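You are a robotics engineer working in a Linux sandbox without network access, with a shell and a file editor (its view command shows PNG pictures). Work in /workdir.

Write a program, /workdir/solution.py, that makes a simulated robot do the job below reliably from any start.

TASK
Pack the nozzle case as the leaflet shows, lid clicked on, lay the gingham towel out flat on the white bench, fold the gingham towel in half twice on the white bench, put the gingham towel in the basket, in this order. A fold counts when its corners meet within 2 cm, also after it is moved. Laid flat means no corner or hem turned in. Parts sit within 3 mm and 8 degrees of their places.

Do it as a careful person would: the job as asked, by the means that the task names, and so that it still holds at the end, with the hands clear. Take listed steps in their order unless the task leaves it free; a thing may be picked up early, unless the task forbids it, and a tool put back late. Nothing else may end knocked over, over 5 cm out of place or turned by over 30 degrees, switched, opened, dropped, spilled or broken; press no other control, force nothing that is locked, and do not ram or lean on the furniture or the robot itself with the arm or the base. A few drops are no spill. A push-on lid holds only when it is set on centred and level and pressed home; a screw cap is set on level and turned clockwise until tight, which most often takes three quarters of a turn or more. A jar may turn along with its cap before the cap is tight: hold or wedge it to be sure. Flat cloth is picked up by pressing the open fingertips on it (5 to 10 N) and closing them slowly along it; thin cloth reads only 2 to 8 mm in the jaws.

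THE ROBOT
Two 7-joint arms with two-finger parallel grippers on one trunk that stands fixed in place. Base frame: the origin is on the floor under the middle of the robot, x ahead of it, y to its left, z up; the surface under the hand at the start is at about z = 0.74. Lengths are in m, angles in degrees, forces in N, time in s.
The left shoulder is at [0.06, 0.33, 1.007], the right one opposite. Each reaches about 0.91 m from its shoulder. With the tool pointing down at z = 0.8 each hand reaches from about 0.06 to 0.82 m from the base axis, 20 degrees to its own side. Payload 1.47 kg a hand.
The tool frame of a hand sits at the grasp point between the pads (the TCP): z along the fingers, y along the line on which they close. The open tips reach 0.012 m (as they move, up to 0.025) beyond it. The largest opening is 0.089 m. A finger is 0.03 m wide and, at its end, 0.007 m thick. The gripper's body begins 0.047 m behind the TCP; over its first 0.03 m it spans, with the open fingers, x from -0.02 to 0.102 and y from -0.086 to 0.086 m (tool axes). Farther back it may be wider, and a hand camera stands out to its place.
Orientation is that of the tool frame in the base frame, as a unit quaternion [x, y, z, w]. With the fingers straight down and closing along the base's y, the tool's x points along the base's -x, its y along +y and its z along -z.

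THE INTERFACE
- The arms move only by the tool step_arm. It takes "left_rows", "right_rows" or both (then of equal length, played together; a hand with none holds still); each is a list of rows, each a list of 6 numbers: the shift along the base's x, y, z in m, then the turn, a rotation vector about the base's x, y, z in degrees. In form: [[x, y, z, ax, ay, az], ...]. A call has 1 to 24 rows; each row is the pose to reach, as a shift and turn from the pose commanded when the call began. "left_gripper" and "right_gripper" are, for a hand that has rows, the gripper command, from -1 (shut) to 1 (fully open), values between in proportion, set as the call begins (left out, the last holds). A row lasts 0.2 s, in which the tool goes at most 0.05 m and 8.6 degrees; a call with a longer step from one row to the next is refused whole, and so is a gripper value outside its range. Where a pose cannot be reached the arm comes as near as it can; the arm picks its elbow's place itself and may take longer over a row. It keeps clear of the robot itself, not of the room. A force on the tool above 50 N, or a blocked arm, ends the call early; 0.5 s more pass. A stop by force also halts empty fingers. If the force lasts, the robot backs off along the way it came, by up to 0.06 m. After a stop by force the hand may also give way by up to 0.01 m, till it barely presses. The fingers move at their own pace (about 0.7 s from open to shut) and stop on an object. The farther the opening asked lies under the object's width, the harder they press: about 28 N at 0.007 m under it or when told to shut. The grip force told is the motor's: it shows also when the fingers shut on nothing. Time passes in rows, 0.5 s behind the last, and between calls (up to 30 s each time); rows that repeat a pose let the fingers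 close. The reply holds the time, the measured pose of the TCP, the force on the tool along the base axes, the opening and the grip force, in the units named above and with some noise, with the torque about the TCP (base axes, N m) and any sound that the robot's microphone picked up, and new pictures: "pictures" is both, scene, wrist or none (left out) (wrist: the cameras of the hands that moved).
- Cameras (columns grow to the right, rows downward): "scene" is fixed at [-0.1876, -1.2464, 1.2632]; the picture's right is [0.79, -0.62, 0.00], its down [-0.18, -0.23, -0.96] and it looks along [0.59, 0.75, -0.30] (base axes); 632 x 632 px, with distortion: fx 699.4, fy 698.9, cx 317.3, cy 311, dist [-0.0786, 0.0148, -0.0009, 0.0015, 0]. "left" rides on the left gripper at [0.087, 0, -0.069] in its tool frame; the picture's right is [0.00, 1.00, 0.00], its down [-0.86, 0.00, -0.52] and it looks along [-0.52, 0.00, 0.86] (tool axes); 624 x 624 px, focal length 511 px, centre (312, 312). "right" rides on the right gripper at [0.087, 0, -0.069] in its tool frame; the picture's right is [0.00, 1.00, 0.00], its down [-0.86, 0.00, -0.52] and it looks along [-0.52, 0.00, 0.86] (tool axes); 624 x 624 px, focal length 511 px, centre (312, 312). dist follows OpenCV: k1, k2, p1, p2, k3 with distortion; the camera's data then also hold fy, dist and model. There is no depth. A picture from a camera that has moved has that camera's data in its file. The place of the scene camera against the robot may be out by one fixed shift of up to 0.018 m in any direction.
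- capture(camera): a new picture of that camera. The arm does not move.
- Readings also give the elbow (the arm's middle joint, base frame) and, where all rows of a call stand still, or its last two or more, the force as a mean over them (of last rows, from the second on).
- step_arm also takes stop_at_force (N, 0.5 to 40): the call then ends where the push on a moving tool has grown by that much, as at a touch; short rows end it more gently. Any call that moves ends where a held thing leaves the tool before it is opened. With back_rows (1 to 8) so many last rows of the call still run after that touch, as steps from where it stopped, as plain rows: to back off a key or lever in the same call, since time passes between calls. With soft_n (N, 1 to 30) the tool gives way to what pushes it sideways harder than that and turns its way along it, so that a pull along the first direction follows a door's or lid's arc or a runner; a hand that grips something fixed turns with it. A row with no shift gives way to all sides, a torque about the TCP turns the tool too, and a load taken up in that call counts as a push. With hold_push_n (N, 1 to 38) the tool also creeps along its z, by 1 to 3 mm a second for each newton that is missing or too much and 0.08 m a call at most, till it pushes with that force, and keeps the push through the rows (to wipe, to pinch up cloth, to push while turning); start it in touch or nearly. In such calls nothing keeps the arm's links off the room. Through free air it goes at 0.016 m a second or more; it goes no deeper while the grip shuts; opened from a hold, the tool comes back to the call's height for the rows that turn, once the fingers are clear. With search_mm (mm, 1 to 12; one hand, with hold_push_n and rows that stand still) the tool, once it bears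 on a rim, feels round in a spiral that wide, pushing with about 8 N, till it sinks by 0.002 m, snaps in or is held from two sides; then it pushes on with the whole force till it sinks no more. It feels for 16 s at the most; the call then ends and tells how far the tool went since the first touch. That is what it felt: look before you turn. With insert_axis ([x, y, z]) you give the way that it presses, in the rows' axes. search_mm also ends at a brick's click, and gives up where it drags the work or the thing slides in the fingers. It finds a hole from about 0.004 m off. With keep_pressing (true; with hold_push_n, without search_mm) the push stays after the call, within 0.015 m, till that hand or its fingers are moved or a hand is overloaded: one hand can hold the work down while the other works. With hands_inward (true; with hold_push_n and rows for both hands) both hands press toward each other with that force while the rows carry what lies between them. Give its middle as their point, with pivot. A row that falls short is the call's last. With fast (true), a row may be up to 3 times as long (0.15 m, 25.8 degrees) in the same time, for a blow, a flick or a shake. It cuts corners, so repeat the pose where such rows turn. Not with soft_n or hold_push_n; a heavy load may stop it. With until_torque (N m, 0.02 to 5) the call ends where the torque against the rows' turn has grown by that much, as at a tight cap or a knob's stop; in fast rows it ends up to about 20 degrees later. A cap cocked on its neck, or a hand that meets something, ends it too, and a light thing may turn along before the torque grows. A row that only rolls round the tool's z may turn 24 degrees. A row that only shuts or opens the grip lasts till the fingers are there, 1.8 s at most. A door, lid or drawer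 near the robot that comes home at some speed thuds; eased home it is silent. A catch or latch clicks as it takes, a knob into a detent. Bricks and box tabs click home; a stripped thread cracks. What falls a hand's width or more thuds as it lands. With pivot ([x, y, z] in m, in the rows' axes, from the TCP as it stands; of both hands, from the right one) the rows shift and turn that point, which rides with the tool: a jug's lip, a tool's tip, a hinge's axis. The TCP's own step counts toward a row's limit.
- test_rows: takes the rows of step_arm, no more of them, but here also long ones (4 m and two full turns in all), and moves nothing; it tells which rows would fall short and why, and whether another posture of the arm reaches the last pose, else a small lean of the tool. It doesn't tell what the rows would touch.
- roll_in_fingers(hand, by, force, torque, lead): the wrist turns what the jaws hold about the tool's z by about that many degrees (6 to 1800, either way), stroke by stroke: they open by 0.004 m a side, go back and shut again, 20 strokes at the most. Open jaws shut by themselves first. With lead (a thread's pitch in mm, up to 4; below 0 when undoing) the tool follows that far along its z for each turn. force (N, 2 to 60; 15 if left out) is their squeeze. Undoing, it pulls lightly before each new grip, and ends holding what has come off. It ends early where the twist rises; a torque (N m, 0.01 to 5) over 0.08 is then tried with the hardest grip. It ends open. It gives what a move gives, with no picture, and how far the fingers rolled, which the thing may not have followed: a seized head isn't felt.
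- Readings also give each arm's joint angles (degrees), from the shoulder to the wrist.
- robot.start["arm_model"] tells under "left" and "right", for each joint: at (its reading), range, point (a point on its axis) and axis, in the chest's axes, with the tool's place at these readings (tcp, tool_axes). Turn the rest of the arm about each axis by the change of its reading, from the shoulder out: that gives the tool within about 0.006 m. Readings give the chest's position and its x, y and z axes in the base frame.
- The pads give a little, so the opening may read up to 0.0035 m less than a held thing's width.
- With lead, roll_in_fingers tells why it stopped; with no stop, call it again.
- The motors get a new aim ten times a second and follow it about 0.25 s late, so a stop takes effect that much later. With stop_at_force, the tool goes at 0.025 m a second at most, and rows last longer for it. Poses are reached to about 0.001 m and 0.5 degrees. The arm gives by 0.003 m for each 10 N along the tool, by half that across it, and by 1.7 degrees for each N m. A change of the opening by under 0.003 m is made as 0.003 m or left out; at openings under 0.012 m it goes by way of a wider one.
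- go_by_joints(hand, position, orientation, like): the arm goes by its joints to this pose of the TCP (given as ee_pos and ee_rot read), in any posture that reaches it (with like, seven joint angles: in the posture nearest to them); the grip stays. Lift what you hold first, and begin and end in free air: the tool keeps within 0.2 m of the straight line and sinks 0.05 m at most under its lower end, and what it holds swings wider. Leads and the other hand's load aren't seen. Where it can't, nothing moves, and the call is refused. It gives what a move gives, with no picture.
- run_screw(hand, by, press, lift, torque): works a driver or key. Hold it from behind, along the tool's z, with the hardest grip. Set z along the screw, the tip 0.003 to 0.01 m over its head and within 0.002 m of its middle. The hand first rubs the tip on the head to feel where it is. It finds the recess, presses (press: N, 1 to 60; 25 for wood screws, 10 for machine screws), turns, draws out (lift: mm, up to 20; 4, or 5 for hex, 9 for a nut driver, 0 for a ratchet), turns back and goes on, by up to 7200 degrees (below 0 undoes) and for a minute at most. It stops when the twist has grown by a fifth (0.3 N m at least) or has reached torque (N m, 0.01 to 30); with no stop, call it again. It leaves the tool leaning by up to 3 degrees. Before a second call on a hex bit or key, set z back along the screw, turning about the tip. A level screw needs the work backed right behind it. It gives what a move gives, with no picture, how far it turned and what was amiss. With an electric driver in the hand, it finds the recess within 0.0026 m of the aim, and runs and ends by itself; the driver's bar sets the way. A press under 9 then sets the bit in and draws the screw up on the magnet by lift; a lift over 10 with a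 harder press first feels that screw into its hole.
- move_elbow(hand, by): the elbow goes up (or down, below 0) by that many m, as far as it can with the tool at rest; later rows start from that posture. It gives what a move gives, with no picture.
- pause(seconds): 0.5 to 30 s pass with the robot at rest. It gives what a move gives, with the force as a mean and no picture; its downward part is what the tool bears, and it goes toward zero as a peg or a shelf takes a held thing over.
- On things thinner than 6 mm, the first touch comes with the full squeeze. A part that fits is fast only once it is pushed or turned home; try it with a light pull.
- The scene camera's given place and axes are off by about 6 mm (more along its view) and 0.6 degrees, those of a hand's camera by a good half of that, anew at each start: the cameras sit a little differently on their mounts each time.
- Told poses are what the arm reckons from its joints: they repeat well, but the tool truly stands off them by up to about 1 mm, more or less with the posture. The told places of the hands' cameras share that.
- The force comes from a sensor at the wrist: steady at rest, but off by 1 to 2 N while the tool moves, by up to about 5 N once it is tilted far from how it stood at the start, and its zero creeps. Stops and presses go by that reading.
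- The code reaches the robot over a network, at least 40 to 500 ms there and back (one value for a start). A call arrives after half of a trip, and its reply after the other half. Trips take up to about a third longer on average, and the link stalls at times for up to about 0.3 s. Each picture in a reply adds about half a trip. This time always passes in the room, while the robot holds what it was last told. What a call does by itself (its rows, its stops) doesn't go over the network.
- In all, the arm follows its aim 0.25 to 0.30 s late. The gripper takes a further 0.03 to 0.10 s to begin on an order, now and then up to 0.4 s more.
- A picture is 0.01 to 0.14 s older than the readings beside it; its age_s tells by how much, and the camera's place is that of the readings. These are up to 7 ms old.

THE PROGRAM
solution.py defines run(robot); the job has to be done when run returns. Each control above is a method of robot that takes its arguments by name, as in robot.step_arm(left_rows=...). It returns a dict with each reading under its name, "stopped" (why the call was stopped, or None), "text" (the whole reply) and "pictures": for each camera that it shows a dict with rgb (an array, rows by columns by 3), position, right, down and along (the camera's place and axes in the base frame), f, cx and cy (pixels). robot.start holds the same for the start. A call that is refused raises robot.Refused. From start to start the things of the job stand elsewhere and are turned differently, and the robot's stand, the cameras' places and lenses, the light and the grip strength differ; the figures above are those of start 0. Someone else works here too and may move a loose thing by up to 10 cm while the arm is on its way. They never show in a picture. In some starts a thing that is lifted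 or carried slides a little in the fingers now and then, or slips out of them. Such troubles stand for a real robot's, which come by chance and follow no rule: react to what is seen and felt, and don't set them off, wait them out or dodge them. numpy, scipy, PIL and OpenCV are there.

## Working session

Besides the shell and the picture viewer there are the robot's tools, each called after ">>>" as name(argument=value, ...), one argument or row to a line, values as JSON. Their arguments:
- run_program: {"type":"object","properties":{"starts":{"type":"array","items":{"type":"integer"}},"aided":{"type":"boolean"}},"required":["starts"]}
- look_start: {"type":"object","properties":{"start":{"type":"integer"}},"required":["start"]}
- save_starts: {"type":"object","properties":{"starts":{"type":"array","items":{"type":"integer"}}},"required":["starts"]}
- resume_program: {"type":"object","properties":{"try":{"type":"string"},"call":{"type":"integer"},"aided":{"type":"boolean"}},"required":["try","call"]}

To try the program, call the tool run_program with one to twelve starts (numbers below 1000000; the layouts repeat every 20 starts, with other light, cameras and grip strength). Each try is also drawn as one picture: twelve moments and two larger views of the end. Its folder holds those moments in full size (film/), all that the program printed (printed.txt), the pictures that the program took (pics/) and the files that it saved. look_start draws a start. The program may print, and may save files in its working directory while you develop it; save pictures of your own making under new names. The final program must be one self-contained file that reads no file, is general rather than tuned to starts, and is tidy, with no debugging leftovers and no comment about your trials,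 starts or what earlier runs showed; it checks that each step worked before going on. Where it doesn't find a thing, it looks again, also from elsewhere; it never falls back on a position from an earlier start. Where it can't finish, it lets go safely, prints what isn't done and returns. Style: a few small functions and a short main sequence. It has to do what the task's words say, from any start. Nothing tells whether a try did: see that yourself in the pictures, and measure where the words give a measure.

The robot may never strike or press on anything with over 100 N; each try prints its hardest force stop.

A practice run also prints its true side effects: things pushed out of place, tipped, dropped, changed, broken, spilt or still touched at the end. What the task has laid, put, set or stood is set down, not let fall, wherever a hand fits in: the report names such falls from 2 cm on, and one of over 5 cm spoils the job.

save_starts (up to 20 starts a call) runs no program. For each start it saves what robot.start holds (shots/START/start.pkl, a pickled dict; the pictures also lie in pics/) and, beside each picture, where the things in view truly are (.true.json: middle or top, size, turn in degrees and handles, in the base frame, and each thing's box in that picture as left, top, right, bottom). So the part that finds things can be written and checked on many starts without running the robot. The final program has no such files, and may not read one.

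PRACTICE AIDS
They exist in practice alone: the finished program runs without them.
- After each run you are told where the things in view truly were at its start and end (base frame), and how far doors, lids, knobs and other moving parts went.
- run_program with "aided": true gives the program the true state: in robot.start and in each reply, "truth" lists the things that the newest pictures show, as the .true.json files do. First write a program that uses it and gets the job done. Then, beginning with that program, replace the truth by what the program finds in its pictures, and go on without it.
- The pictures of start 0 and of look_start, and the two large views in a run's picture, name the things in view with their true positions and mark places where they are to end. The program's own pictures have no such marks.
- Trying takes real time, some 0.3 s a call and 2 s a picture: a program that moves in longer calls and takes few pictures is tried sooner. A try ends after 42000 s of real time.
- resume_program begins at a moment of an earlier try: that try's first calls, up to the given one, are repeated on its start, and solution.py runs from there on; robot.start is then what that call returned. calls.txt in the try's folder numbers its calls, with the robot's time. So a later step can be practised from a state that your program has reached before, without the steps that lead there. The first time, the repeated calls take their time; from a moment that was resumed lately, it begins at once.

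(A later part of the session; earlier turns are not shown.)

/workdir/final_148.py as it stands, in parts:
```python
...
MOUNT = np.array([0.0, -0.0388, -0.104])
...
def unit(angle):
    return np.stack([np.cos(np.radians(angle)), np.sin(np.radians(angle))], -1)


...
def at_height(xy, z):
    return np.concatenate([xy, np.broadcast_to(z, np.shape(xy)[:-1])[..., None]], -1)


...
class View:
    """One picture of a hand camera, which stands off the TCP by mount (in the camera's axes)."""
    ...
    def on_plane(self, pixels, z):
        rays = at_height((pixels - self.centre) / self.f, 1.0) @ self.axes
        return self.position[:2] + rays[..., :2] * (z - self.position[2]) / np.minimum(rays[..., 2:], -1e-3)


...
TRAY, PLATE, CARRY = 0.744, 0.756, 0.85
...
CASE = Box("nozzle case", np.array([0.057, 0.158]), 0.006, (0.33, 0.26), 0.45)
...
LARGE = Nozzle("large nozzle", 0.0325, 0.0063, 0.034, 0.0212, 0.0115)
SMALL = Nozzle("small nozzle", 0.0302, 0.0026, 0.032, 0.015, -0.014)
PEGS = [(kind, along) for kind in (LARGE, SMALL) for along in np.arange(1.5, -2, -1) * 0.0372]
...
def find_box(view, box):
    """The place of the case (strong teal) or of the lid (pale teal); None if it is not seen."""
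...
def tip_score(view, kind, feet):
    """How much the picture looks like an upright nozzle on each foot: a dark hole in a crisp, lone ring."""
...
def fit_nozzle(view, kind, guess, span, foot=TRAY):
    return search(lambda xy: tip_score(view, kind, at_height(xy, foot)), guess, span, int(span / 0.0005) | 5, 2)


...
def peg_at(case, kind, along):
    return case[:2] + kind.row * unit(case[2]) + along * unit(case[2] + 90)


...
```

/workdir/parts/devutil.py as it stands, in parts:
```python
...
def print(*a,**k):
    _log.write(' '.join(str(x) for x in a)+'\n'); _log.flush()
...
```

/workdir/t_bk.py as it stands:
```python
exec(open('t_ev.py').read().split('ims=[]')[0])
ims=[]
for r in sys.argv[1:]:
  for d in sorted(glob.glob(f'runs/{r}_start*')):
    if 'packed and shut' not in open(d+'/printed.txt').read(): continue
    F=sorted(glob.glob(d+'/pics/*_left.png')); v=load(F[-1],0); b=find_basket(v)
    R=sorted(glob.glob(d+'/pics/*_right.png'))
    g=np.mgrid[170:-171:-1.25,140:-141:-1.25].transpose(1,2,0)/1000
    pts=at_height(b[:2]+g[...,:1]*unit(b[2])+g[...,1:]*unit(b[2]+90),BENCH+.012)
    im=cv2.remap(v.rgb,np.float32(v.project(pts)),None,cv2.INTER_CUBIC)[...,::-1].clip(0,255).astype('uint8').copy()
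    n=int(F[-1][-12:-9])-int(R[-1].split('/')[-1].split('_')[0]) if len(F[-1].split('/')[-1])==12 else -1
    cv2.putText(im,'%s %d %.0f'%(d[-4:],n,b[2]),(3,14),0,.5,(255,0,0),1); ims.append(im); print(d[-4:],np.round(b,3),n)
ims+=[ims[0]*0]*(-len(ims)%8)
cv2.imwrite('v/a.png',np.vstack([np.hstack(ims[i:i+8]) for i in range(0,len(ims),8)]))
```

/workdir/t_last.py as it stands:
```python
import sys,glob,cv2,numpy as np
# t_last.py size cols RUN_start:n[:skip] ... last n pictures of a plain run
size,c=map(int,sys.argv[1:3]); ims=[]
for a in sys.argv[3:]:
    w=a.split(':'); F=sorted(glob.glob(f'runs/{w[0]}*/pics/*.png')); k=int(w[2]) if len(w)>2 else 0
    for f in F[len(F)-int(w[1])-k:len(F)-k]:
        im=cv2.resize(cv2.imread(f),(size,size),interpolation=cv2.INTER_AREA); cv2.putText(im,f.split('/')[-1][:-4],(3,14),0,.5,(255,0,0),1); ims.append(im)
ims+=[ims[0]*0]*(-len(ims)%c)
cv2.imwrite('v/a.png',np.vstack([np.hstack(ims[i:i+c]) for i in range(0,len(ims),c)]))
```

```bash
cd /workdir; python3 t_bk.py 148 >/dev/null; cp v/a.png v/b.png; python3 t_ev.py 148; cp v/a.png v/c.png; python3 - <<'E'
import cv2,numpy as np,glob
b=cv2.imread('v/b.png'); c=cv2.imread('v/c.png')
c=np.pad(c,((0,0),(0,b.shape[1]-c.shape[1]),(0,0))); cv2.imwrite('v/b.png',np.vstack([b,c]))
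ims=[]
for s,n in ((3046,12),(3051,6)):
  F=sorted(glob.glob(f'runs/148_start{s}/pics/*_right.png')); F=[f for f in F if int(f.split('/')[-1][:3])<195][-n:]
  for f in F:
    im=cv2.resize(cv2.imread(f),(312,312),interpolation=cv2.INTER_AREA); cv2.putText(im,f[-23:-19]+' '+f[-13:-4],(3,14),0,.5,(255,0,0),1); ims.append(im)
cv2.imwrite('v/a.png',np.vstack([np.hstack(ims[i:i+6]) for i in range(0,len(ims),6)]))
E
sed -n 150,290p src/c_case.py
```

```text
3044 [309. 236. 316. 237.] s0.24 418 y-24 0.08 419 y-29 -0.02 420 y-32 -0.03 421 y-37 -0.02 422 y-40 -0.0 twice [151. 238. 154. 239.]
3045 [308. 232. 311. 234.] s0.27 510 y29 -0.13 512 y26 -0.09 513 y21 0.01 514 y18 0.18 twice [152. 236. 146. 244.]
3046 [306. 232. 321. 231.] s0.32 353 y28 0.41 359 y39 0.02 360 y36 0.04 362 y31 0.05 363 y27 0.1 364 y23 0.09 twice [155. 234. 153. 236.]
3047 [301. 231. 319. 227.] s0.28 407 y31 -0.14 408 y26 -0.15 409 y22 -0.15 410 y18 -0.14 411 y14 -0.14 twice [150. 228. 153. 235.]
3048 [306. 235. 318. 234.] s0.30 411 y29 0.01 413 y26 0.08 twice [151. 231. 154. 236.]
3049 [306. 234. 315. 234.] s0.28 423 y31 0.08 twice [148. 235. 151. 236.]
3050 [307. 233. 317. 234.] s0.28 430 y46 -0.0 431 y40 0.0 432 y37 0.06 433 y33 0.06 434 y29 0.05 twice [148. 234. 154. 238.]
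3051 [306. 239. 319. 237.] s0.30 372 y34 0.39 378 y38 0.01 379 y35 0.04 380 y31 0.08 381 y27 0.05 382 y22 0.08 twice [150. 237. 154. 238.]
3052 [308. 236. 314. 237.] s0.26 414 y36 -0.03 415 y31 -0.05 416 y28 -0.0 417 y24 0.0 418 y20 0.01 twice [149. 236. 153. 238.]
3053 [307. 238. 319. 243.] s0.29 392 y-5 0.07 393 y-10 0.13 twice [151. 237. 155. 239.]
3054 [309. 236. 317. 236.] s0.24 389 y47 -0.02 390 y44 -0.03 391 y39 -0.03 392 y35 -0.03 393 y31 -0.03 twice [150. 240. 156. 240.]
3055 [306. 235. 322. 234.] s0.32 634 y31 -0.07 635 y27 -0.04 636 y24 -0.03 637 y19 -0.05 639 y16 -0.07 twice [149. 237. 153. 239.]


def set_nozzle(arms, xy, z, foot):
    """Lowers the held nozzle till it touches; tells how far above z its foot stopped."""
    yaw = arms.at("right")[3]
    arms.move({"right": pose(xy - foot[:2], z + 0.025 - foot[2], yaw)})
    arms.move({"right": pose(xy - foot[:2], z - 0.007 - foot[2], yaw)}, step=0.005, stop_at_force=3)
    return arms.at("right")[2] + foot[2] - z


def let_go(arms, hands, by=0.008, height=0.06):
    arms.hold(hands, width=max(arms.opening(hand) for hand in hands) + by)
    arms.rise(hands, height)


def stand_down(arms):
    """Stands whatever the right hand holds down where it is and lifts the hand clear."""
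    here = arms.at("right")
    if arms.last["right_gripper_force"] > 5 and arms.opening("right") > 0.005:
        arms.move({"right": pose(here[:2], TRAY + 0.02, here[3])}, step=0.005, stop_at_force=4)
    let_go(arms, RIGHT)


def seat_nozzle(arms, kind, along, case, origin):
    """Carries the held nozzle to its peg; one that does not go on is put back where it stood."""
    for _ in range(4):
        arms.move({"right": pose(peg_at(case, kind, along), CARRY, case[2] + 180)})
        view = arms.look("right")
        foot, seen = held_foot(arms, view, kind), fit_box(view, CASE, case)
        case = survey_case(arms, case)[0] if seen is None else seen
        if seen is not None and np.linalg.norm(peg_at(case, kind, along) - arms.at("right")[:2]) < 0.005:
            if set_nozzle(arms, peg_at(case, kind, along), PLATE, foot) < 0.011:
                return let_go(arms, RIGHT)
            arms.rise(RIGHT, 0.03)
    arms.move({"right": pose(origin, CARRY, case[2] + 180)})
    set_nozzle(arms, origin, TRAY, held_foot(arms, arms.look("right"), kind))
    let_go(arms, RIGHT)


def pack_nozzles(arms):
    """Fills the pegs in the leaflet's order, large nozzles first; returns the place of the case."""
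    case, _ = look_around(arms, (0.5, -0.33), 0.5, lambda v: find_box(v, CASE), CASE.name)
    not_at = []
    for _ in range(16):
        arms.move({"right": overhead("right", case[:2] - [0.06, 0], BENCH + 0.33)}, width=WIDE)
        case, view = survey_case(arms, case)
        empty = empty_pegs(view, case)
        if not empty:
            return case
        kind, along = empty[0]
        spot = loose_nozzle(view, kind, case, not_at)
        if spot is None:
            spot, _ = look_around(arms, case[:2] - 0.12 * unit(case[2]), 0.28,
                                  lambda v: loose_nozzle(v, kind, case, not_at), kind.name)
        origin = pick_nozzle(arms, kind, spot, case[2] + 180)
        if origin is None:
            not_at = not_at[-3:] + [spot]
        else:
            not_at = []
            seat_nozzle(arms, kind, along, case, origin)
    raise Setback("the nozzles do not all sit on their pegs")


def pick_lid(arms, lid, foot):
    """Takes the lid across its width, a little off its middle so that the camera sees its end."""
    yaw = wrap(lid[2] + 90, 150, 180)
    grip = lid[:2] - 0.005 * unit(yaw)
    arms.move({"right": [pose(grip, 0.85, yaw), pose(grip, foot + 0.08, yaw)]}, width=0.076)
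    if not arms.move({"right": pose(grip, foot + 0.046, yaw)}, step=0.005, stop_at_force=5):
        arms.hold(RIGHT, width=0)
    taken = abs(arms.opening("right") - LID.size[0]) < 0.005
    if not taken:
        arms.hold(RIGHT, width=0.076)
    arms.move({"right": pose(grip, 0.86, yaw)})
    return taken


def align_lid(arms, case):
    """The pose that brings the held lid straight over the case."""
    for _ in range(3):
        yaw = wrap(case[2] + 90, 150, 180)
        arms.move({"right": pose(case[:2] - 0.035 * unit(yaw), 0.86, yaw)})
        view, here = arms.look("right"), arms.at("right")
        if arms.opening("right") < LID.size[0] - 0.01:
            raise Setback("the lid slipped out")
        seen = fit_box(view, CASE, case, full=0.12)
        if seen is not None:
            slides = np.linspace(-0.007, 0.025, 129)
            places = at_height(here[:2] + slides[:, None] * unit(here[3]), here[3] - 90)
            end = box_sides(view, tealness(view), LID, places, 0.25, here[2] - 0.047)[:, 3]
            yaw = wrap(seen[2] + 90, yaw, 180)
            return pose(seen[:2] - (slides[np.argmax(end)] + 0.0015) * unit(yaw), 0.86, yaw), seen
        arms.move({"right": pose(here[:2], 0.95, yaw)})
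        case = survey_case(arms, case)[0]
    raise Setback("lost sight of the case")


def touch_lid(arms, case, yaw):
    arms.move({"right": pose(case[:2], 0.84, yaw)}, width=0, rest=3)
    arms.move({"right": pose(case[:2], 0.815, yaw)}, step=0.005, stop_at_force=4)


def press_lid(arms, case):
    """Presses the middle of the lid with shut fingertips, ever harder till it snaps; tells whether it is home."""
    yaw = arms.at("right")[3]
    arms.move({"right": pose(case[:2], 0.85, yaw)})
    touch_lid(arms, case, yaw)
    try:
        for push in (8, 14, 20, 26, 32, 38):
            arms.hold(RIGHT, rows=4, hold_push_n=push)
            if "snap" in arms.last["text"]:
                break
    except Setback:  # the jolt of the snap may end the press early
        touch_lid(arms, case, yaw)
    arms.hold(RIGHT, rows=5, hold_push_n=6)
    top = arms.at("right")[2] - 0.0245
    arms.move({"right": pose(case[:2], 0.87, yaw)})
    return top < TRAY + CASE.height + LID.height + 0.0027


def close_lid(arms, case):
    case = survey_case(arms, case)[0]
    lid, foot = look_around(arms, case[:2] + 0.04 * unit(case[2]), 0.33, lambda v: find_box(v, LID), LID.name)[0], TRAY
    for _ in range(5):
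        arms.move({"right": pose(lid[:2], 0.88, wrap(lid[2] + 90, 150, 180))}, width=WIDE)
        seen = fit_box(arms.look("right"), LID, lid) if foot == TRAY else lid
        if seen is None or not pick_lid(arms, seen, foot):
            lid = look_around(arms, lid, 0.33, lambda v: find_box(v, LID), LID.name)[0]
            continue
        over, case = align_lid(arms, case)
        arms.move({"right": [over, over - [0, 0, 0.045, 0, 0, 0]]}, step=0.025)
        arms.move({"right": over - [0, 0, 0.075, 0, 0, 0]}, step=0.003, stop_at_force=4)
        arms.hold(RIGHT, rows=4, hold_push_n=12)
        arms.hold(RIGHT, rows=2, hold_push_n=3)
        let_go(arms, RIGHT, by=0.015)
        if press_lid(arms, case):
            return
        lid, foot = case, PLATE
    raise Setback("the lid does not click on")
```

View /workdir/v/a.png

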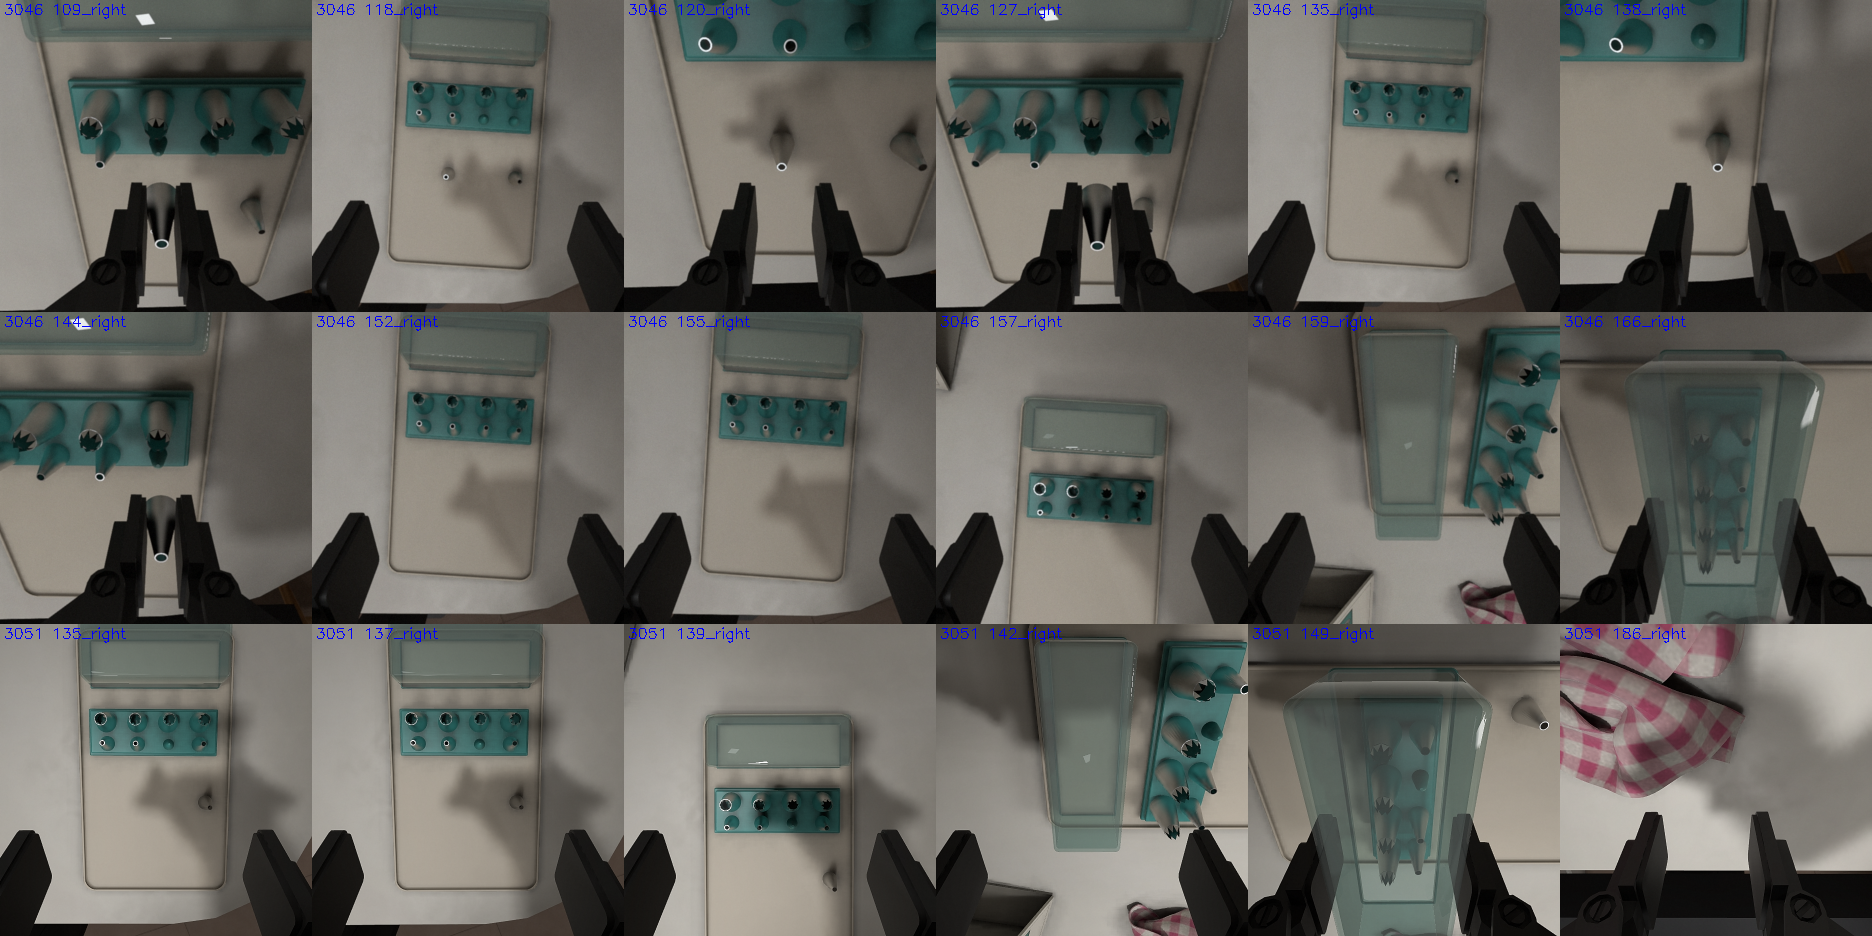

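View /workdir/v/b.png

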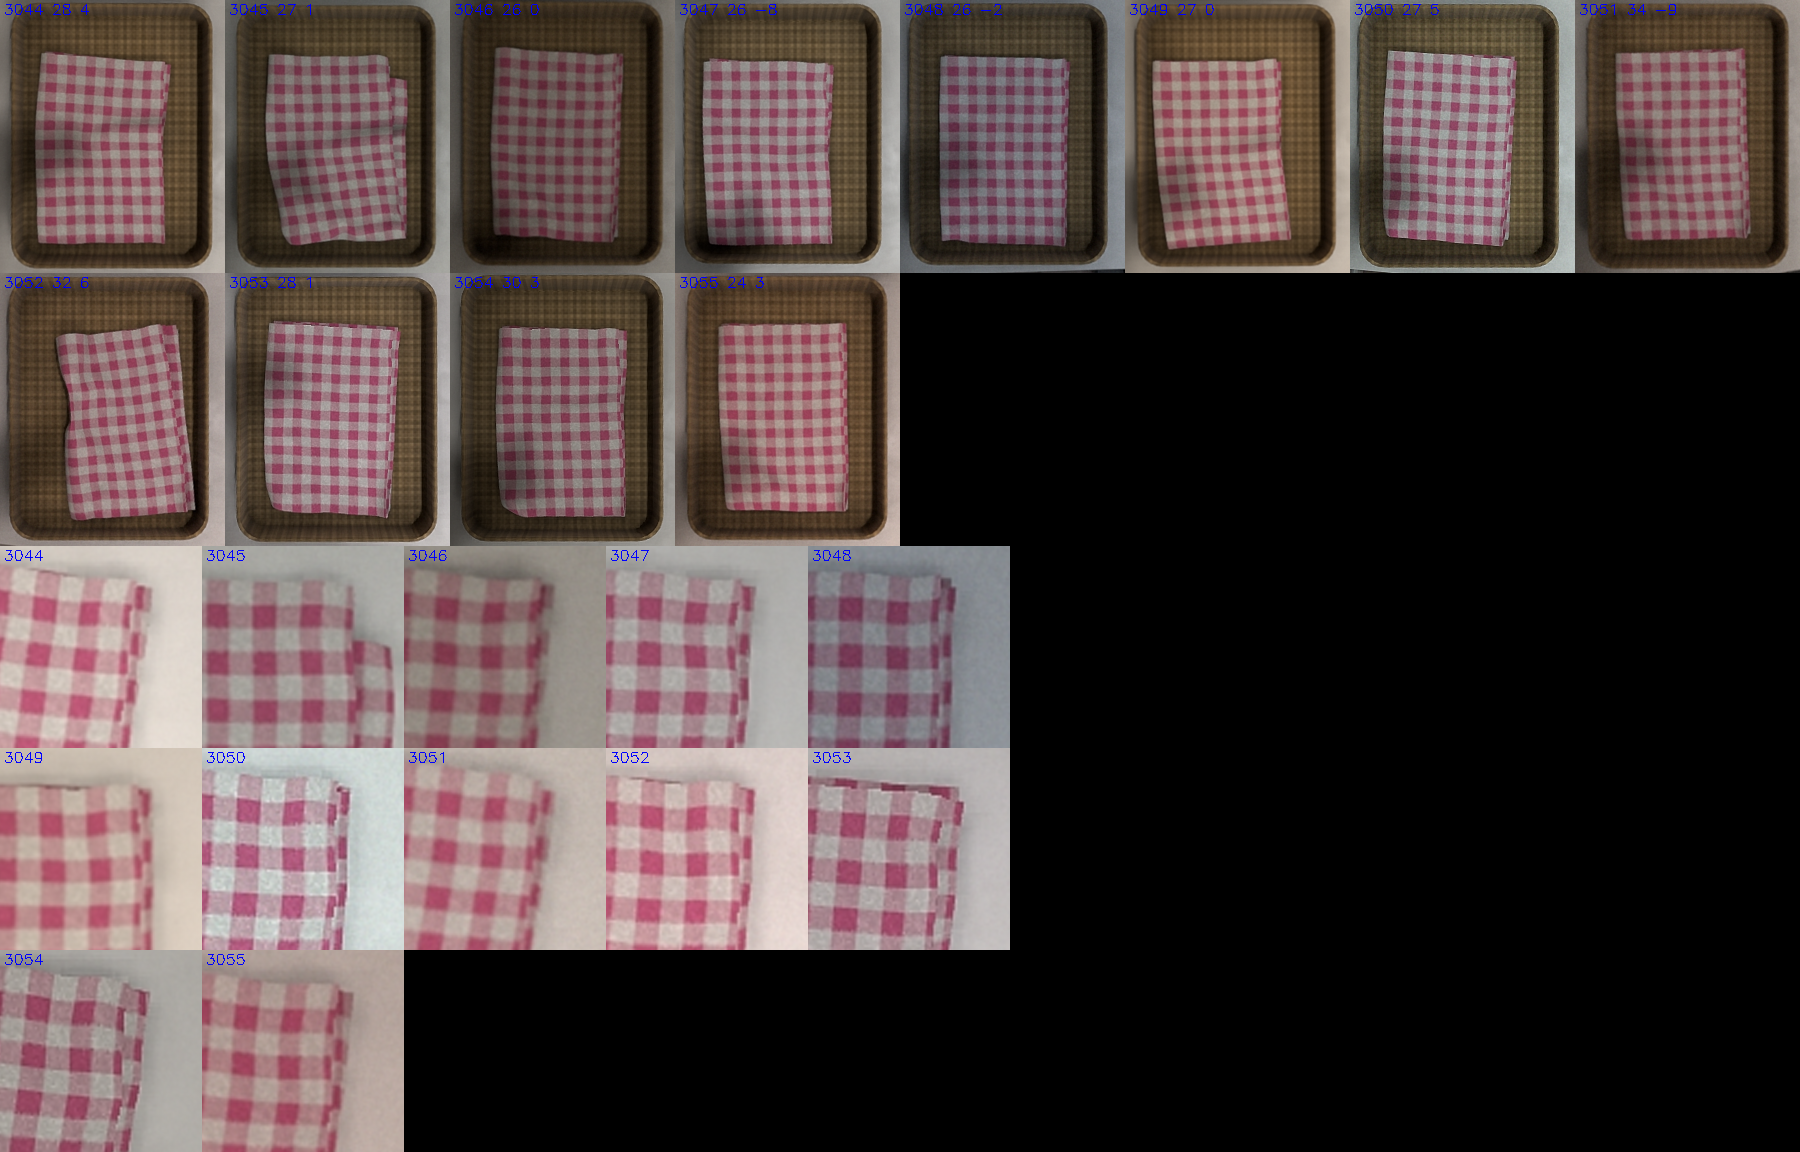

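```bash
cd /workdir; sed -n 1,149p src/c_case.py; for s in 3046 3047 3048; do echo $s; python3 - <<E
import numpy as np
L=[l.split() for l in open('runs/148_start$s/calls.txt') if l[0].isdigit()]
t=np.diff([float(l[1]) for l in L]); print(' '.join('%s:%.1f'%(l[0],x) for x,l in zip(t[122:162],L[123:163])))
E
done; ls runs/148_start3046/film
```

```text
# ---------------------------------------------------------------- seeing the case, its lid and the nozzles

TRAY, PLATE, CARRY = 0.744, 0.756, 0.85
Box = namedtuple("Box", "name size height tints contrast")
CASE = Box("nozzle case", np.array([0.057, 0.158]), 0.006, (0.33, 0.26), 0.45)
LID = Box("lid", np.array([0.056, 0.157]), 0.051, (0.06, 0.1, 0.14), 0.13)
Nozzle = namedtuple("Nozzle", "name height tip grip width row")
LARGE = Nozzle("large nozzle", 0.0325, 0.0063, 0.034, 0.0212, 0.0115)
SMALL = Nozzle("small nozzle", 0.0302, 0.0026, 0.032, 0.015, -0.014)
PEGS = [(kind, along) for kind in (LARGE, SMALL) for along in np.arange(1.5, -2, -1) * 0.0372]


def tealness(view):
    red, green, blue = cv2.GaussianBlur(view.rgb, (0, 0), 0.8).transpose(2, 0, 1) + 12
    teal = np.log((green + blue) / (2 * red))
    return teal - np.percentile(teal[view.grey >= np.median(view.grey)], 30)


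def box_sides(view, teal, box, places, full, foot=TRAY):
    """How clearly each side of a box shows (0 to 1), for each of its places (x, y, heading)."""
    normal = np.array([[1, 0], [-1, 0], [0, 1], [0, -1]])[:, None]
    rim = (normal + np.abs(normal[..., ::-1]) * np.linspace(-0.85, 0.85, 10)[:, None]) * box.size / 2
    axes = np.stack([unit(places[:, 2]), unit(places[:, 2] + 90)], 1)[:, None]
    rim, normal = places[:, None, None, :2] + rim @ axes, normal @ axes
    z = foot + box.height * (((view.position[:2] - rim) * normal).sum(-1) < 0)
    seen, drop = view.sees(at_height(rim, z), 4), 0
    for d in (0.0005, 0.0015, 0.004):
        inner, outer = (view.sample(teal, at_height(rim + s * d * normal, z)) for s in (-1, 1))
        drop += np.clip((inner - outer) / full, -1, 1) / 3
    return (drop * seen).sum(-1) / np.maximum(seen.sum(-1), 5)


def fit_box(view, box, guess, span=0.012, full=None):
    """The place of a box near a guess, or None unless a long side and an end show clearly."""
    teal, full = tealness(view), full or box.contrast
    place, _ = search(lambda p: box_sides(view, teal, box, p, full).sum(1), guess, np.array([span, span, 6]), steps=9)
    sides = box_sides(view, teal, box, place[None], full)[0]
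    return place if min(sides[:2].max(), sides[2:].max()) > 0.45 else None


def find_box(view, box):
    """The place of the case (strong teal) or of the lid (pale teal); None if it is not seen."""
    teal = cv2.GaussianBlur(tealness(view), (0, 0), 1.5)
    if box is LID:
        teal *= 1 - cv2.dilate(cv2.erode(np.uint8(teal > 0.33), np.ones((7, 7))), np.ones((15, 15)))
    for tint in box.tints:
        _, blobs, stats, _ = cv2.connectedComponentsWithStats(np.uint8(teal > tint))
        for blob in np.flatnonzero(stats[1:, cv2.CC_STAT_AREA] > 600) + 1:
            spots = view.on_plane(np.argwhere(blobs == blob)[:, ::-1], TRAY + box.height / 2)
            centre, size, angle = cv2.minAreaRect(np.float32(spots))
            if np.all(np.abs(np.log(np.sort(size) / box.size)) < 0.35 + 5 * box.height):
                place = fit_box(view, box, np.r_[centre, wrap(angle + 90 * (size[0] > size[1]), period=180)])
                if place is not None:
                    return place


def tip_score(view, kind, feet):
    """How much the picture looks like an upright nozzle on each foot: a dark hole in a crisp, lone ring."""
    light = np.log(view.grey + 10)
    detail = np.minimum(np.abs(light - cv2.GaussianBlur(light, (0, 0), 2)) / 0.12, 1)
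    around = at_height(unit(np.arange(0, 360, 22.5)), 0.0)

    def ring(image, radius):
        return view.sample(image, feet[:, None] + around * radius + [0, 0, kind.height])
    wall = np.maximum(ring(light, kind.tip), ring(light, kind.tip + 0.002))
    dark = np.sort(np.clip((wall - ring(light, 0.4 * kind.tip).mean(1, keepdims=True)) / 0.35, -1, 1))[:, :6]
    crisp = ring(detail, kind.tip) + 0.5 * ring(detail, 0.7 * kind.tip) - ring(detail, kind.tip + 0.003)
    return dark.mean(1) + crisp.mean(1) - 0.3 * ring(light, kind.tip + 0.003).std(1)


def fit_nozzle(view, kind, guess, span, foot=TRAY):
    return search(lambda xy: tip_score(view, kind, at_height(xy, foot)), guess, span, int(span / 0.0005) | 5, 2)


def loose_nozzle(view, kind, case, not_at):
    """The clearest nozzle of a kind that stands beside the case, or None."""
    spots = view.on_plane(np.mgrid[24:600:2, 24:600:2].reshape(2, -1).T, TRAY + kind.height)
    local = (spots - case[:2]) @ unit(case[2] + np.array([0, 90])).T
    free = np.any(np.abs(local) > CASE.size / 2 + 0.01, 1)
    for spot in not_at:
        free &= np.linalg.norm(spots - spot, axis=1) > 0.008
    scores = tip_score(view, kind, at_height(spots[free], TRAY))
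    return spots[free][np.argmax(scores)] if scores.max() > 1.3 else None


def peg_at(case, kind, along):
    return case[:2] + kind.row * unit(case[2]) + along * unit(case[2] + 90)


def empty_pegs(view, case):
    return [(kind, along) for kind, along in PEGS
            if fit_nozzle(view, kind, peg_at(case, kind, along), 0.002, PLATE)[1] < 1.55]


# ---------------------------------------------------------------- packing the case

def look_around(arms, near, height, finder, what, hand="right"):
    """Looks down at a point, then from around it, till the finder sees what it is after."""
    for shift in [(0, 0), (-0.08, 0.1), (-0.08, -0.1), (0.08, -0.1), (0.08, 0.1)]:
        try:
            arms.move({hand: overhead(hand, np.add(near[:2], shift), BENCH + height)})
        except Setback:
            continue
        view = arms.look(hand)
        found = finder(view)
        if found is not None:
            return found, view
    raise Setback(f"cannot see the {what}")


def survey_case(arms, near):
    """Finds the case again and looks at it from straight above."""
    for _ in range(3):
        aim = near[:2] - [0.06, 0]
        near, view = look_around(arms, aim, 0.33, lambda v: find_box(v, CASE), CASE.name)
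        if np.linalg.norm(view.position[:2] - near[:2]) < 0.09:
            break
    return near, view


def pick_nozzle(arms, kind, spot, yaw):
    """Takes the nozzle seen at a spot; returns where it stood, or None if it is not there."""
    for _ in range(3):
        arms.move({"right": pose(spot, 0.835, yaw)}, width=kind.width + 0.013)
        spot, score = fit_nozzle(arms.look("right"), kind, spot, 0.012)
        if score < 1.5:
            return None
        if np.linalg.norm(spot - arms.at("right")[:2]) < 0.004:
            break
    arms.move({"right": pose(spot, 0.808, yaw)})
    if not arms.move({"right": pose(spot, TRAY + kind.grip, yaw)}, step=0.005, stop_at_force=5):
        arms.hold(RIGHT, width=0)
    taken = abs(arms.opening("right") - kind.width) < 0.003
    if not taken:
        arms.hold(RIGHT, width=kind.width + 0.013)
    arms.move({"right": pose(spot, CARRY, yaw)})
    return spot if taken else None


def held_foot(arms, view, kind):
    """Where the held nozzle's foot is, from the TCP; the cone reads thinner as it slides down."""
    if arms.opening("right") < kind.width - 0.008:
        raise Setback(f"the {kind.name} slipped out")
    here, slides = arms.at("right"), np.linspace(-0.014, 0.014, 57)
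    feet = at_height(slides[:, None] * unit(here[3]), 2.4 * (arms.opening("right") - kind.width) - kind.grip)
    tips, around = here[:3] + feet[:, None] + [0, 0, kind.height], at_height(unit(np.arange(0, 360, 11.25)), 0.0)
    inner, ring, outer = (view.sample(np.log(view.grey + 10), tips + around * (kind.tip + r)) for r in (-6e-4, 0, 6e-4))
    best = np.argmax(np.minimum(np.abs(inner - ring) + np.abs(outer - ring), 0.5).mean(1))
    return feet[best] * ([1, 1, 1] if abs(slides[best]) > 0.0035 else [0, 0, 1])
3046
124:1.7 125:0.9 126:0.8 127:1.1 128:0.9 129:1.3 130:0.8 131:3.9 132:0.9 133:1.2 134:2.1 135:1.7 136:1.2 137:1.4 138:0.9 139:1.6 140:2.3 141:1.5 142:1.1 143:1.0 144:1.1 145:0.8 146:1.5 147:1.5 148:1.5 149:1.4 150:1.5 151:1.7 152:0.8 153:1.4 154:1.8 155:1.6 156:1.7 157:0.9 158:1.8 159:1.7 160:1.0 161:0.8 162:1.5 163:0.8
3047
124:1.8 125:1.1 126:1.1 127:1.4 128:1.1 129:1.6 130:1.1 131:4.0 132:1.0 133:1.6 134:2.3 135:2.0 136:1.4 137:1.4 138:1.1 139:1.9 140:2.8 141:1.6 142:1.3 143:1.2 144:1.3 145:1.1 146:1.7 147:1.8 148:1.7 149:1.7 150:1.6 151:1.9 152:1.1 153:1.8 154:1.9 155:1.9 156:1.8 157:2.0 158:1.4 159:1.5 160:1.1 161:1.6 162:1.1 163:1.8
3048
124:1.7 125:0.9 126:1.0 127:1.2 128:1.0 129:1.5 130:0.9 131:3.8 132:1.0 133:1.4 134:2.2 135:2.1 136:1.1 137:1.3 138:1.0 139:1.8 140:2.3 141:1.6 142:1.1 143:1.2 144:1.2 145:1.0 146:1.6 147:1.6 148:1.6 149:1.6 150:1.5 151:1.6 152:1.6 153:1.5 154:1.8 155:1.0 156:1.5 157:1.2 158:2.2 159:1.9 160:1.1 161:1.0 162:1.0 163:1.8
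00_0s.png
01_22s.png
02_56s.png
03_80s.png
04_115s.png
05_144s.png
06_202s.png
07_253s.png
08_355s.png
09_442s.png
10_573s.png
11_616s.png
```

```bash
cd /workdir; cat > t_pg.py <<'E'
import sys,glob,json,cv2,numpy as np
from multiprocessing import Pool
exec(open('final_148.py').read())
def load(f):
    j=json.load(open(f[:-4]+'.json')); j['rgb']=cv2.imread(f)[...,::-1].copy()
    axes=np.array([j['right'],j['down'],j['along']]); tcp=np.array(j['position'])-MOUNT@axes
    return View(j,tcp,MOUNT)
def one(d):
    out=[]
    F=[f for f in sorted(glob.glob(d+'/pics/*_right.png')) if 90<int(f.split('/')[-1].split('_')[0])<200]
    for f in F:
        if abs(json.load(open(f[:-4]+'.json'))['position'][2]-1.07)>.02: continue
        v=load(f); c=find_box(v,CASE)
        if c is None: continue
        sc=[fit_nozzle(v,k,peg_at(c,k,a),.002,PLATE)[1] for k,a in PEGS]
        ls=[]
        for kind in (LARGE,SMALL):
            spots = v.on_plane(np.mgrid[24:600:2, 24:600:2].reshape(2, -1).T, TRAY + kind.height)
            local = (spots - c[:2]) @ unit(c[2] + np.array([0, 90])).T
            free = np.any(np.abs(local) > CASE.size / 2 + 0.01, 1)
            s=tip_score(v, kind, at_height(spots[free], TRAY)); ls.append('%.2f@%s'%(s.max(),np.round(local[free][s.argmax()]*1000).astype(int).tolist()))
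        out.append(d[-4:]+' '+f[-13:-10]+' '+' '.join('%.2f'%x for x in sc[4:])+' minL %.2f '%min(sc[:4])+' '.join(ls))
    return out[-5:-1]
D=sorted(glob.glob('runs/148_start*')+glob.glob('runs/147_start*'))
for o in Pool().map(one,D): print('\n'.join(o))
E
nproc; time timeout 100 python3 t_pg.py
```

```text
2
3032 127 2.10 2.21 1.20 0.66 minL 1.94 1.27@[-87, 17] 2.14@[-151, -24]
3032 144 2.15 2.24 2.14 0.35 minL 1.87 1.05@[-202, 153] 2.11@[-88, 20]
3032 161 2.24 2.17 2.14 2.06 minL 1.89 1.04@[-177, 146] 1.38@[-168, 144]
3032 163 2.13 2.18 2.13 2.13 minL 1.85 0.97@[-183, 78] 1.41@[-143, 127]
3033 118 2.00 2.05 1.15 0.25 minL 1.90 1.32@[-147, -22] 2.22@[-152, 63]
3033 136 2.07 2.06 2.18 0.29 minL 2.02 1.15@[-147, -22] 2.20@[-153, -21]
3033 153 2.00 2.14 2.18 2.07 minL 2.01 0.98@[-126, 131] 1.32@[-179, 81]
3033 155 1.98 2.03 2.15 2.07 minL 1.98 1.11@[-177, 78] 1.48@[-142, 143]
3034 117 2.15 2.20 0.89 0.50 minL 2.00 1.28@[-221, 171] 2.21@[-152, -24]
3034 135 2.06 2.15 2.12 0.49 minL 1.93 1.25@[-221, 170] 2.12@[-89, -66]
3034 152 2.13 2.18 2.11 1.99 minL 1.92 1.15@[-221, 153] 1.33@[-207, 166]
3034 154 2.14 2.20 2.13 2.06 minL 1.91 1.05@[-183, 75] 1.36@[-184, 78]
3035 120 2.10 2.06 1.40 1.03 minL 1.72 1.25@[-145, -22] 2.19@[-148, -22]
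3035 138 2.11 2.05 2.24 1.13 minL 1.78 1.19@[-71, -63] 2.01@[-84, -63]
3035 155 2.13 2.05 2.23 2.08 minL 1.83 0.99@[-209, -172] 1.32@[-179, 80]
3035 157 2.11 2.04 2.20 2.06 minL 1.74 1.13@[49, 62] 1.35@[-149, 158]
3036 119 2.15 2.22 1.22 0.93 minL 1.86 0.96@[-90, -67] 2.08@[-88, -66]
3036 136 2.21 2.26 2.20 0.35 minL 1.77 0.95@[-137, -24] 1.89@[-154, -23]
3036 153 2.20 2.24 2.23 2.08 minL 1.83 0.86@[-185, 78] 1.13@[-187, 80]
3036 156 2.23 2.22 2.22 2.02 minL 1.81 0.92@[-186, 77] 1.15@[-148, 155]
3037 117 2.13 2.21 0.84 0.69 minL 1.97 1.28@[-87, -63] 2.15@[-87, -67]
3037 135 2.07 2.28 2.20 0.42 minL 1.95 1.30@[-89, 20] 2.11@[-87, 21]
3037 152 2.13 2.23 2.17 2.11 minL 1.97 1.30@[46, -67] 1.55@[-193, -69]
3037 154 2.15 2.20 2.21 2.12 minL 1.96 1.17@[-187, 79] 1.51@[-193, -61]
3038 116 1.96 2.10 1.10 0.47 minL 2.05 1.06@[-119, 141] 2.27@[-151, 64]
3038 134 1.98 2.05 2.26 0.69 minL 2.00 1.04@[-180, 76] 2.12@[-151, -22]
3038 151 2.03 2.11 2.23 2.08 minL 1.95 1.01@[-179, 78] 1.38@[54, 70]
3038 153 1.96 2.09 2.31 2.12 minL 2.04 1.09@[-177, 78] 1.26@[-180, 80]
3039 120 2.15 2.21 1.64 0.92 minL 1.93 1.30@[-85, 17] 2.27@[-86, 21]
3039 137 2.12 2.19 1.41 2.14 minL 1.88 1.30@[-148, 61] 2.25@[-153, 63]
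3039 154 2.12 2.17 2.17 2.13 minL 1.88 1.16@[-181, 79] 1.52@[-184, 81]
3039 157 2.11 2.17 2.25 2.16 minL 1.98 1.17@[-174, 172] 1.53@[-184, 81]
3040 117 2.13 2.23 1.54 0.42 minL 1.95 1.40@[-85, 17] 2.21@[-88, 19]
3040 134 2.12 2.25 1.52 2.11 minL 1.96 1.16@[-185, 76] 2.14@[-89, -68]
3040 152 2.12 2.17 2.24 2.18 minL 1.93 1.20@[-184, 78] 1.59@[-86, 175]
3040 154 2.13 2.23 2.27 2.17 minL 1.91 1.20@[-181, 81] 1.62@[-86, 175]
3041 123 2.22 2.19 0.87 0.43 minL 1.89 1.24@[-88, -62] 2.21@[-86, -65]
3041 140 2.16 2.19 2.12 0.21 minL 1.94 1.11@[-219, -170] 2.05@[-150, -21]
3041 157 2.17 2.17 2.12 2.06 minL 1.87 1.01@[-182, 77] 1.36@[-181, 81]
3041 160 2.18 2.24 2.19 2.09 minL 1.90 1.04@[-145, 135] 1.41@[-148, 138]
3042 126 2.18 2.20 0.84 0.59 minL 1.81 1.01@[-137, -28] 1.74@[-86, -68]
3042 143 2.14 2.25 2.13 0.48 minL 1.76 0.99@[-135, -27] 1.76@[-152, -27]
3042 160 2.12 2.17 2.12 1.96 minL 1.83 0.83@[-187, 73] 1.22@[-146, 155]
3042 162 2.21 2.25 2.10 2.02 minL 1.73 0.93@[-178, 176] 1.38@[-141, 155]
3043 118 2.18 2.11 1.57 0.93 minL 2.02 1.25@[-150, -23] 2.11@[-154, -23]
3043 135 2.21 2.11 2.25 0.89 minL 1.97 1.04@[-185, 77] 2.07@[-90, -66]
3043 152 2.23 2.11 2.22 2.17 minL 1.97 0.98@[-185, 77] 1.33@[-184, 82]
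3043 154 2.18 2.15 2.21 2.06 minL 1.97 0.98@[-186, 77] 1.26@[-144, 138]
3044 118 2.12 2.01 1.36 0.81 minL 1.88 1.26@[-89, -67] 2.12@[-88, 19]
3044 135 2.08 1.97 2.15 1.06 minL 1.88 1.23@[-86, -68] 2.10@[-88, -67]
3044 152 2.08 2.02 2.15 2.16 minL 1.82 1.11@[-184, 79] 1.63@[-121, 138]
3044 154 2.12 2.01 2.15 2.18 minL 1.87 1.06@[-187, 76] 1.69@[-119, 139]
3045 118 2.18 2.18 0.57 0.34 minL 1.82 1.24@[-139, -23] 2.06@[-154, -23]
3045 135 2.17 2.19 2.25 0.75 minL 1.91 1.11@[-89, -66] 2.03@[-87, -66]
3045 152 2.22 2.21 2.17 1.97 minL 1.84 0.80@[-191, -73] 1.23@[-145, 155]
3045 155 2.19 2.19 2.15 2.03 minL 1.83 0.89@[-191, -73] 1.23@[-193, -75]
3046 118 2.20 2.17 1.28 0.45 minL 1.89 1.17@[-87, -64] 2.24@[-85, 22]
3046 135 2.19 2.10 2.17 0.48 minL 1.86 1.15@[-87, -65] 2.11@[-85, -63]
3046 152 2.16 2.12 2.19 2.06 minL 1.90 0.95@[-138, 125] 1.25@[-201, 158]
3046 155 2.19 2.15 2.23 2.09 minL 1.85 1.06@[-239, 153] 1.15@[-184, 150]
3047 120 2.16 1.52 2.15 0.93 minL 1.88 1.32@[-72, -61] 2.21@[-87, -65]
3047 137 2.11 1.41 2.13 2.07 minL 1.87 1.35@[-74, -59] 2.22@[-88, -65]
3047 154 2.10 2.07 2.25 2.14 minL 1.89 1.17@[52, -69] 1.29@[-181, 87]
3047 157 2.13 2.07 2.23 2.15 minL 1.84 1.18@[51, -66] 1.30@[-44, 86]
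3048 119 2.11 1.15 2.23 1.16 minL 1.94 1.35@[-71, -63] 2.19@[-86, 18]
3048 137 2.16 1.37 2.09 2.12 minL 1.89 1.26@[-179, 74] 2.19@[-85, 18]
3048 154 2.12 2.18 2.16 2.14 minL 1.90 1.18@[-177, 75] 1.55@[-179, 78]
3048 156 2.14 2.07 2.18 2.16 minL 1.94 1.13@[-175, 155] 1.47@[-172, 157]
3049 132 2.18 2.20 0.90 0.60 minL 1.90 1.07@[-137, -22] 2.13@[-156, -21]
3049 149 2.21 2.25 2.24 0.50 minL 1.87 1.06@[-92, -64] 2.04@[-89, -63]
3049 166 2.21 2.26 2.23 2.04 minL 1.90 0.91@[45, 66] 1.18@[-156, 167]
3049 169 2.19 2.21 2.21 2.08 minL 1.87 0.91@[46, 67] 1.13@[-194, 77]
3050 119 2.15 2.23 1.30 0.72 minL 1.95 1.41@[-90, -63] 2.23@[-87, -65]
3050 137 2.18 2.28 2.21 0.87 minL 1.96 1.22@[-188, 78] 2.21@[-153, -23]
3050 154 2.17 2.21 2.25 2.20 minL 1.91 1.23@[-187, 79] 1.63@[-136, 134]
3050 156 2.18 2.26 2.23 2.19 minL 1.95 1.25@[-187, 78] 1.64@[-136, 132]
3051 099 2.16 1.47 1.52 1.37 minL 1.99 1.36@[-86, 18] 2.23@[-88, 19]
3051 117 2.14 2.13 1.60 1.25 minL 2.04 1.26@[-74, -63] 2.25@[-154, -25]
3051 135 2.14 2.04 1.64 2.13 minL 1.85 1.26@[-74, -65] 2.15@[-88, -68]
3051 137 2.18 2.18 1.51 2.13 minL 1.97 1.31@[-73, -63] 2.17@[-88, -67]
3052 122 2.17 2.21 1.00 0.85 minL 1.93 1.25@[-89, -69] 2.17@[-86, -68]
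3052 139 2.16 2.19 2.10 0.74 minL 1.91 1.02@[-137, -27] 2.09@[-152, -27]
3052 156 2.13 2.20 2.15 2.13 minL 1.84 0.97@[-185, 72] 1.37@[-160, 141]
3052 159 2.16 2.24 2.13 2.09 minL 1.91 1.03@[-188, 69] 1.35@[-182, 76]
3053 118 0.32 2.01 -0.02 0.34 minL 1.99 1.08@[-175, 73] 2.19@[-147, 59]
3053 136 0.72 2.00 2.23 0.23 minL 1.96 1.15@[-144, -24] 2.16@[-148, -25]
3053 153 0.02 2.00 2.19 2.08 minL 2.01 1.09@[-174, 74] 1.45@[-175, 158]
3053 155 -0.08 1.11 2.21 2.14 minL 2.02 1.05@[-174, 74] 1.39@[53, 63]
3054 118 0.14 0.61 0.85 0.91 minL 1.49 1.24@[-210, -155] 2.04@[-149, -25]
3054 136 0.13 0.53 2.17 0.51 minL 1.49 1.34@[-207, -154] 2.03@[-86, -67]
3054 153 0.11 0.54 2.20 2.05 minL 1.54 1.24@[-212, 151] 1.23@[-182, 73]
3054 155 0.17 0.63 2.21 2.06 minL 1.42 1.29@[-208, -153] 1.23@[-179, 75]
3055 117 2.09 2.03 1.44 1.08 minL 1.86 1.35@[-84, 14] 2.25@[-87, 18]
3055 134 2.08 2.06 2.21 0.89 minL 1.90 1.32@[-72, -63] 2.01@[-87, -67]
3055 151 2.07 2.08 2.23 2.14 minL 1.95 1.09@[-182, 72] 1.39@[-113, 130]
3055 153 2.07 2.04 2.25 2.15 minL 1.94 1.18@[-225, -175] 1.42@[-112, 129]
real	1m36.668s
user	2m53.075s
sys	0m13.683s
```

View /workdir/runs/148_start3046/pics/166_right.png

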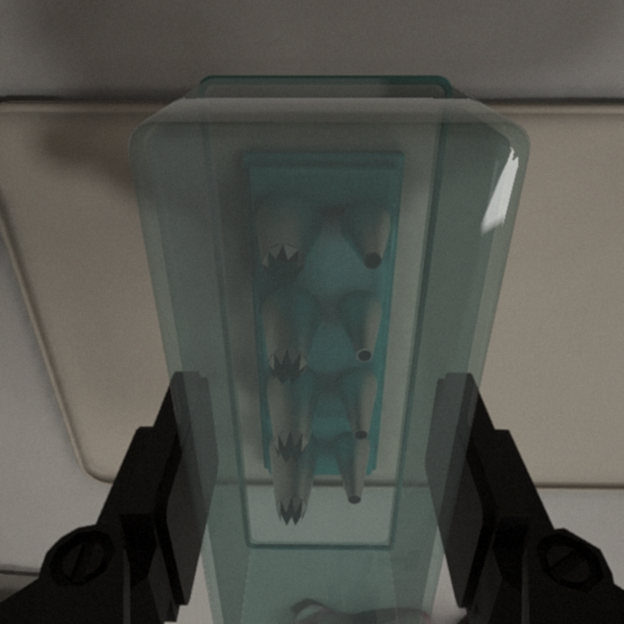

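```bash
cd /workdir; python3 - <<'E'
import glob,numpy as np
for d in sorted(glob.glob(f'runs/148_start*')):
    L=[l.split() for l in open(d+'/calls.txt') if l[0].isdigit()]
    t=np.diff([float(l[1]) for l in L[-29:]])
    print(d[-4:],' '.join('%.1f'%x+('' if l[3]=='step_arm' else l[3][0]) for x,l in zip(t,L[-28:])))
E
python3 t_last.py 312 6 148_start3045:30
```

```text
3044 1.8 0.8 0.9 2.6 1.2 1.1 1.2 1.8 1.4 1.8 1.0 1.0 2.4 1.2 1.1 1.0 1.6 1.2 5.1 1.8 4.4 2.4 1.2 1.1 1.2 1.8 1.0 0.8
3045 1.2 0.9 1.0 2.6 1.3 1.1 1.3 5.8 1.5 1.7 0.8 1.1 2.5 1.1 1.1 1.3 1.6 1.3 5.2 1.9 4.5 1.9 1.3 1.0 1.3 2.5 1.3 1.6
3046 5.3 2.4 2.1 1.6 1.0 2.6 1.3 1.0 1.1 1.7 1.4 1.9 1.0 2.5 1.0 1.1 1.0 1.8 1.1 5.0 3.1 4.5 1.0 1.3 1.0 1.3 2.8 1.6
3047 6.2 2.7 1.6 1.1 1.2 3.0 1.5 1.3 1.6 1.9 1.8 2.1 1.3 2.6 1.3 1.3 1.2 1.8 1.5 5.2 2.9 4.7 2.3 1.4 1.3 1.5 3.0 1.9
3048 5.4 3.3 1.4 1.0 1.1 2.8 1.4 1.3 1.2 6.0 1.5 2.8 1.9 2.8 1.2 1.1 1.2 1.7 1.4 5.3 2.5 4.5 2.1 1.3 1.2 1.4 3.0 1.0
3049 1.5 1.1 1.4 2.8 1.6 1.2 1.5 2.1 1.9 2.7 1.1 1.3 2.6 1.4 1.3 1.3 2.6 1.4 5.5 2.8 5.5 1.5 1.5 1.3 1.5 1.9 1.4 1.2
3050 1.5 1.0 1.2 2.8 1.4 1.1 1.6 1.9 1.7 1.8 1.1 1.2 2.6 1.2 1.2 1.4 1.7 1.4 5.1 2.2 4.6 2.2 1.4 1.2 1.4 1.8 1.2 1.0
3051 1.2 5.8 1.4 1.7 1.6 1.0 3.2 1.0 1.0 1.0 1.2 1.2 0.9 1.0 1.0 1.9 1.2 5.0 2.5 4.4 1.8 1.2 1.0 1.2 1.6 1.2m 1.0 0.9
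3052 1.6 1.7 6.2 1.7 2.1 1.3 1.4 2.8 1.4 1.6 5.9 1.6 1.7 1.2 1.4 1.3 2.8 1.4 5.4 2.2 4.8 1.5 1.5 1.4 1.6 1.9 1.6 1.2
3053 0.8 1.0 2.7 1.2 1.1 1.1 1.7 1.5 1.8 1.0 1.1 2.4 1.1 1.1 1.1 1.6 1.5 5.1 1.7 4.6 1.9 1.5 1.0 1.3 1.8 1.1m 1.0 0.9
3054 3.5 1.3 1.3 1.3 5.9 1.5 2.1 1.1 2.5 1.3 1.1 1.1 1.3 1.3 0.9 1.1 1.3 2.0 1.0 5.1 2.5 4.5 1.3 1.3 1.3 1.2 2.2 0.9
3055 5.2 2.5 1.1 0.8 0.8 2.6 1.2 1.1 1.2 1.6 1.5 1.9 1.0 2.4 1.3 1.0 1.0 1.6 1.0 4.9 2.4 4.4 1.8 1.2 1.0 1.1 2.1 0.8
```

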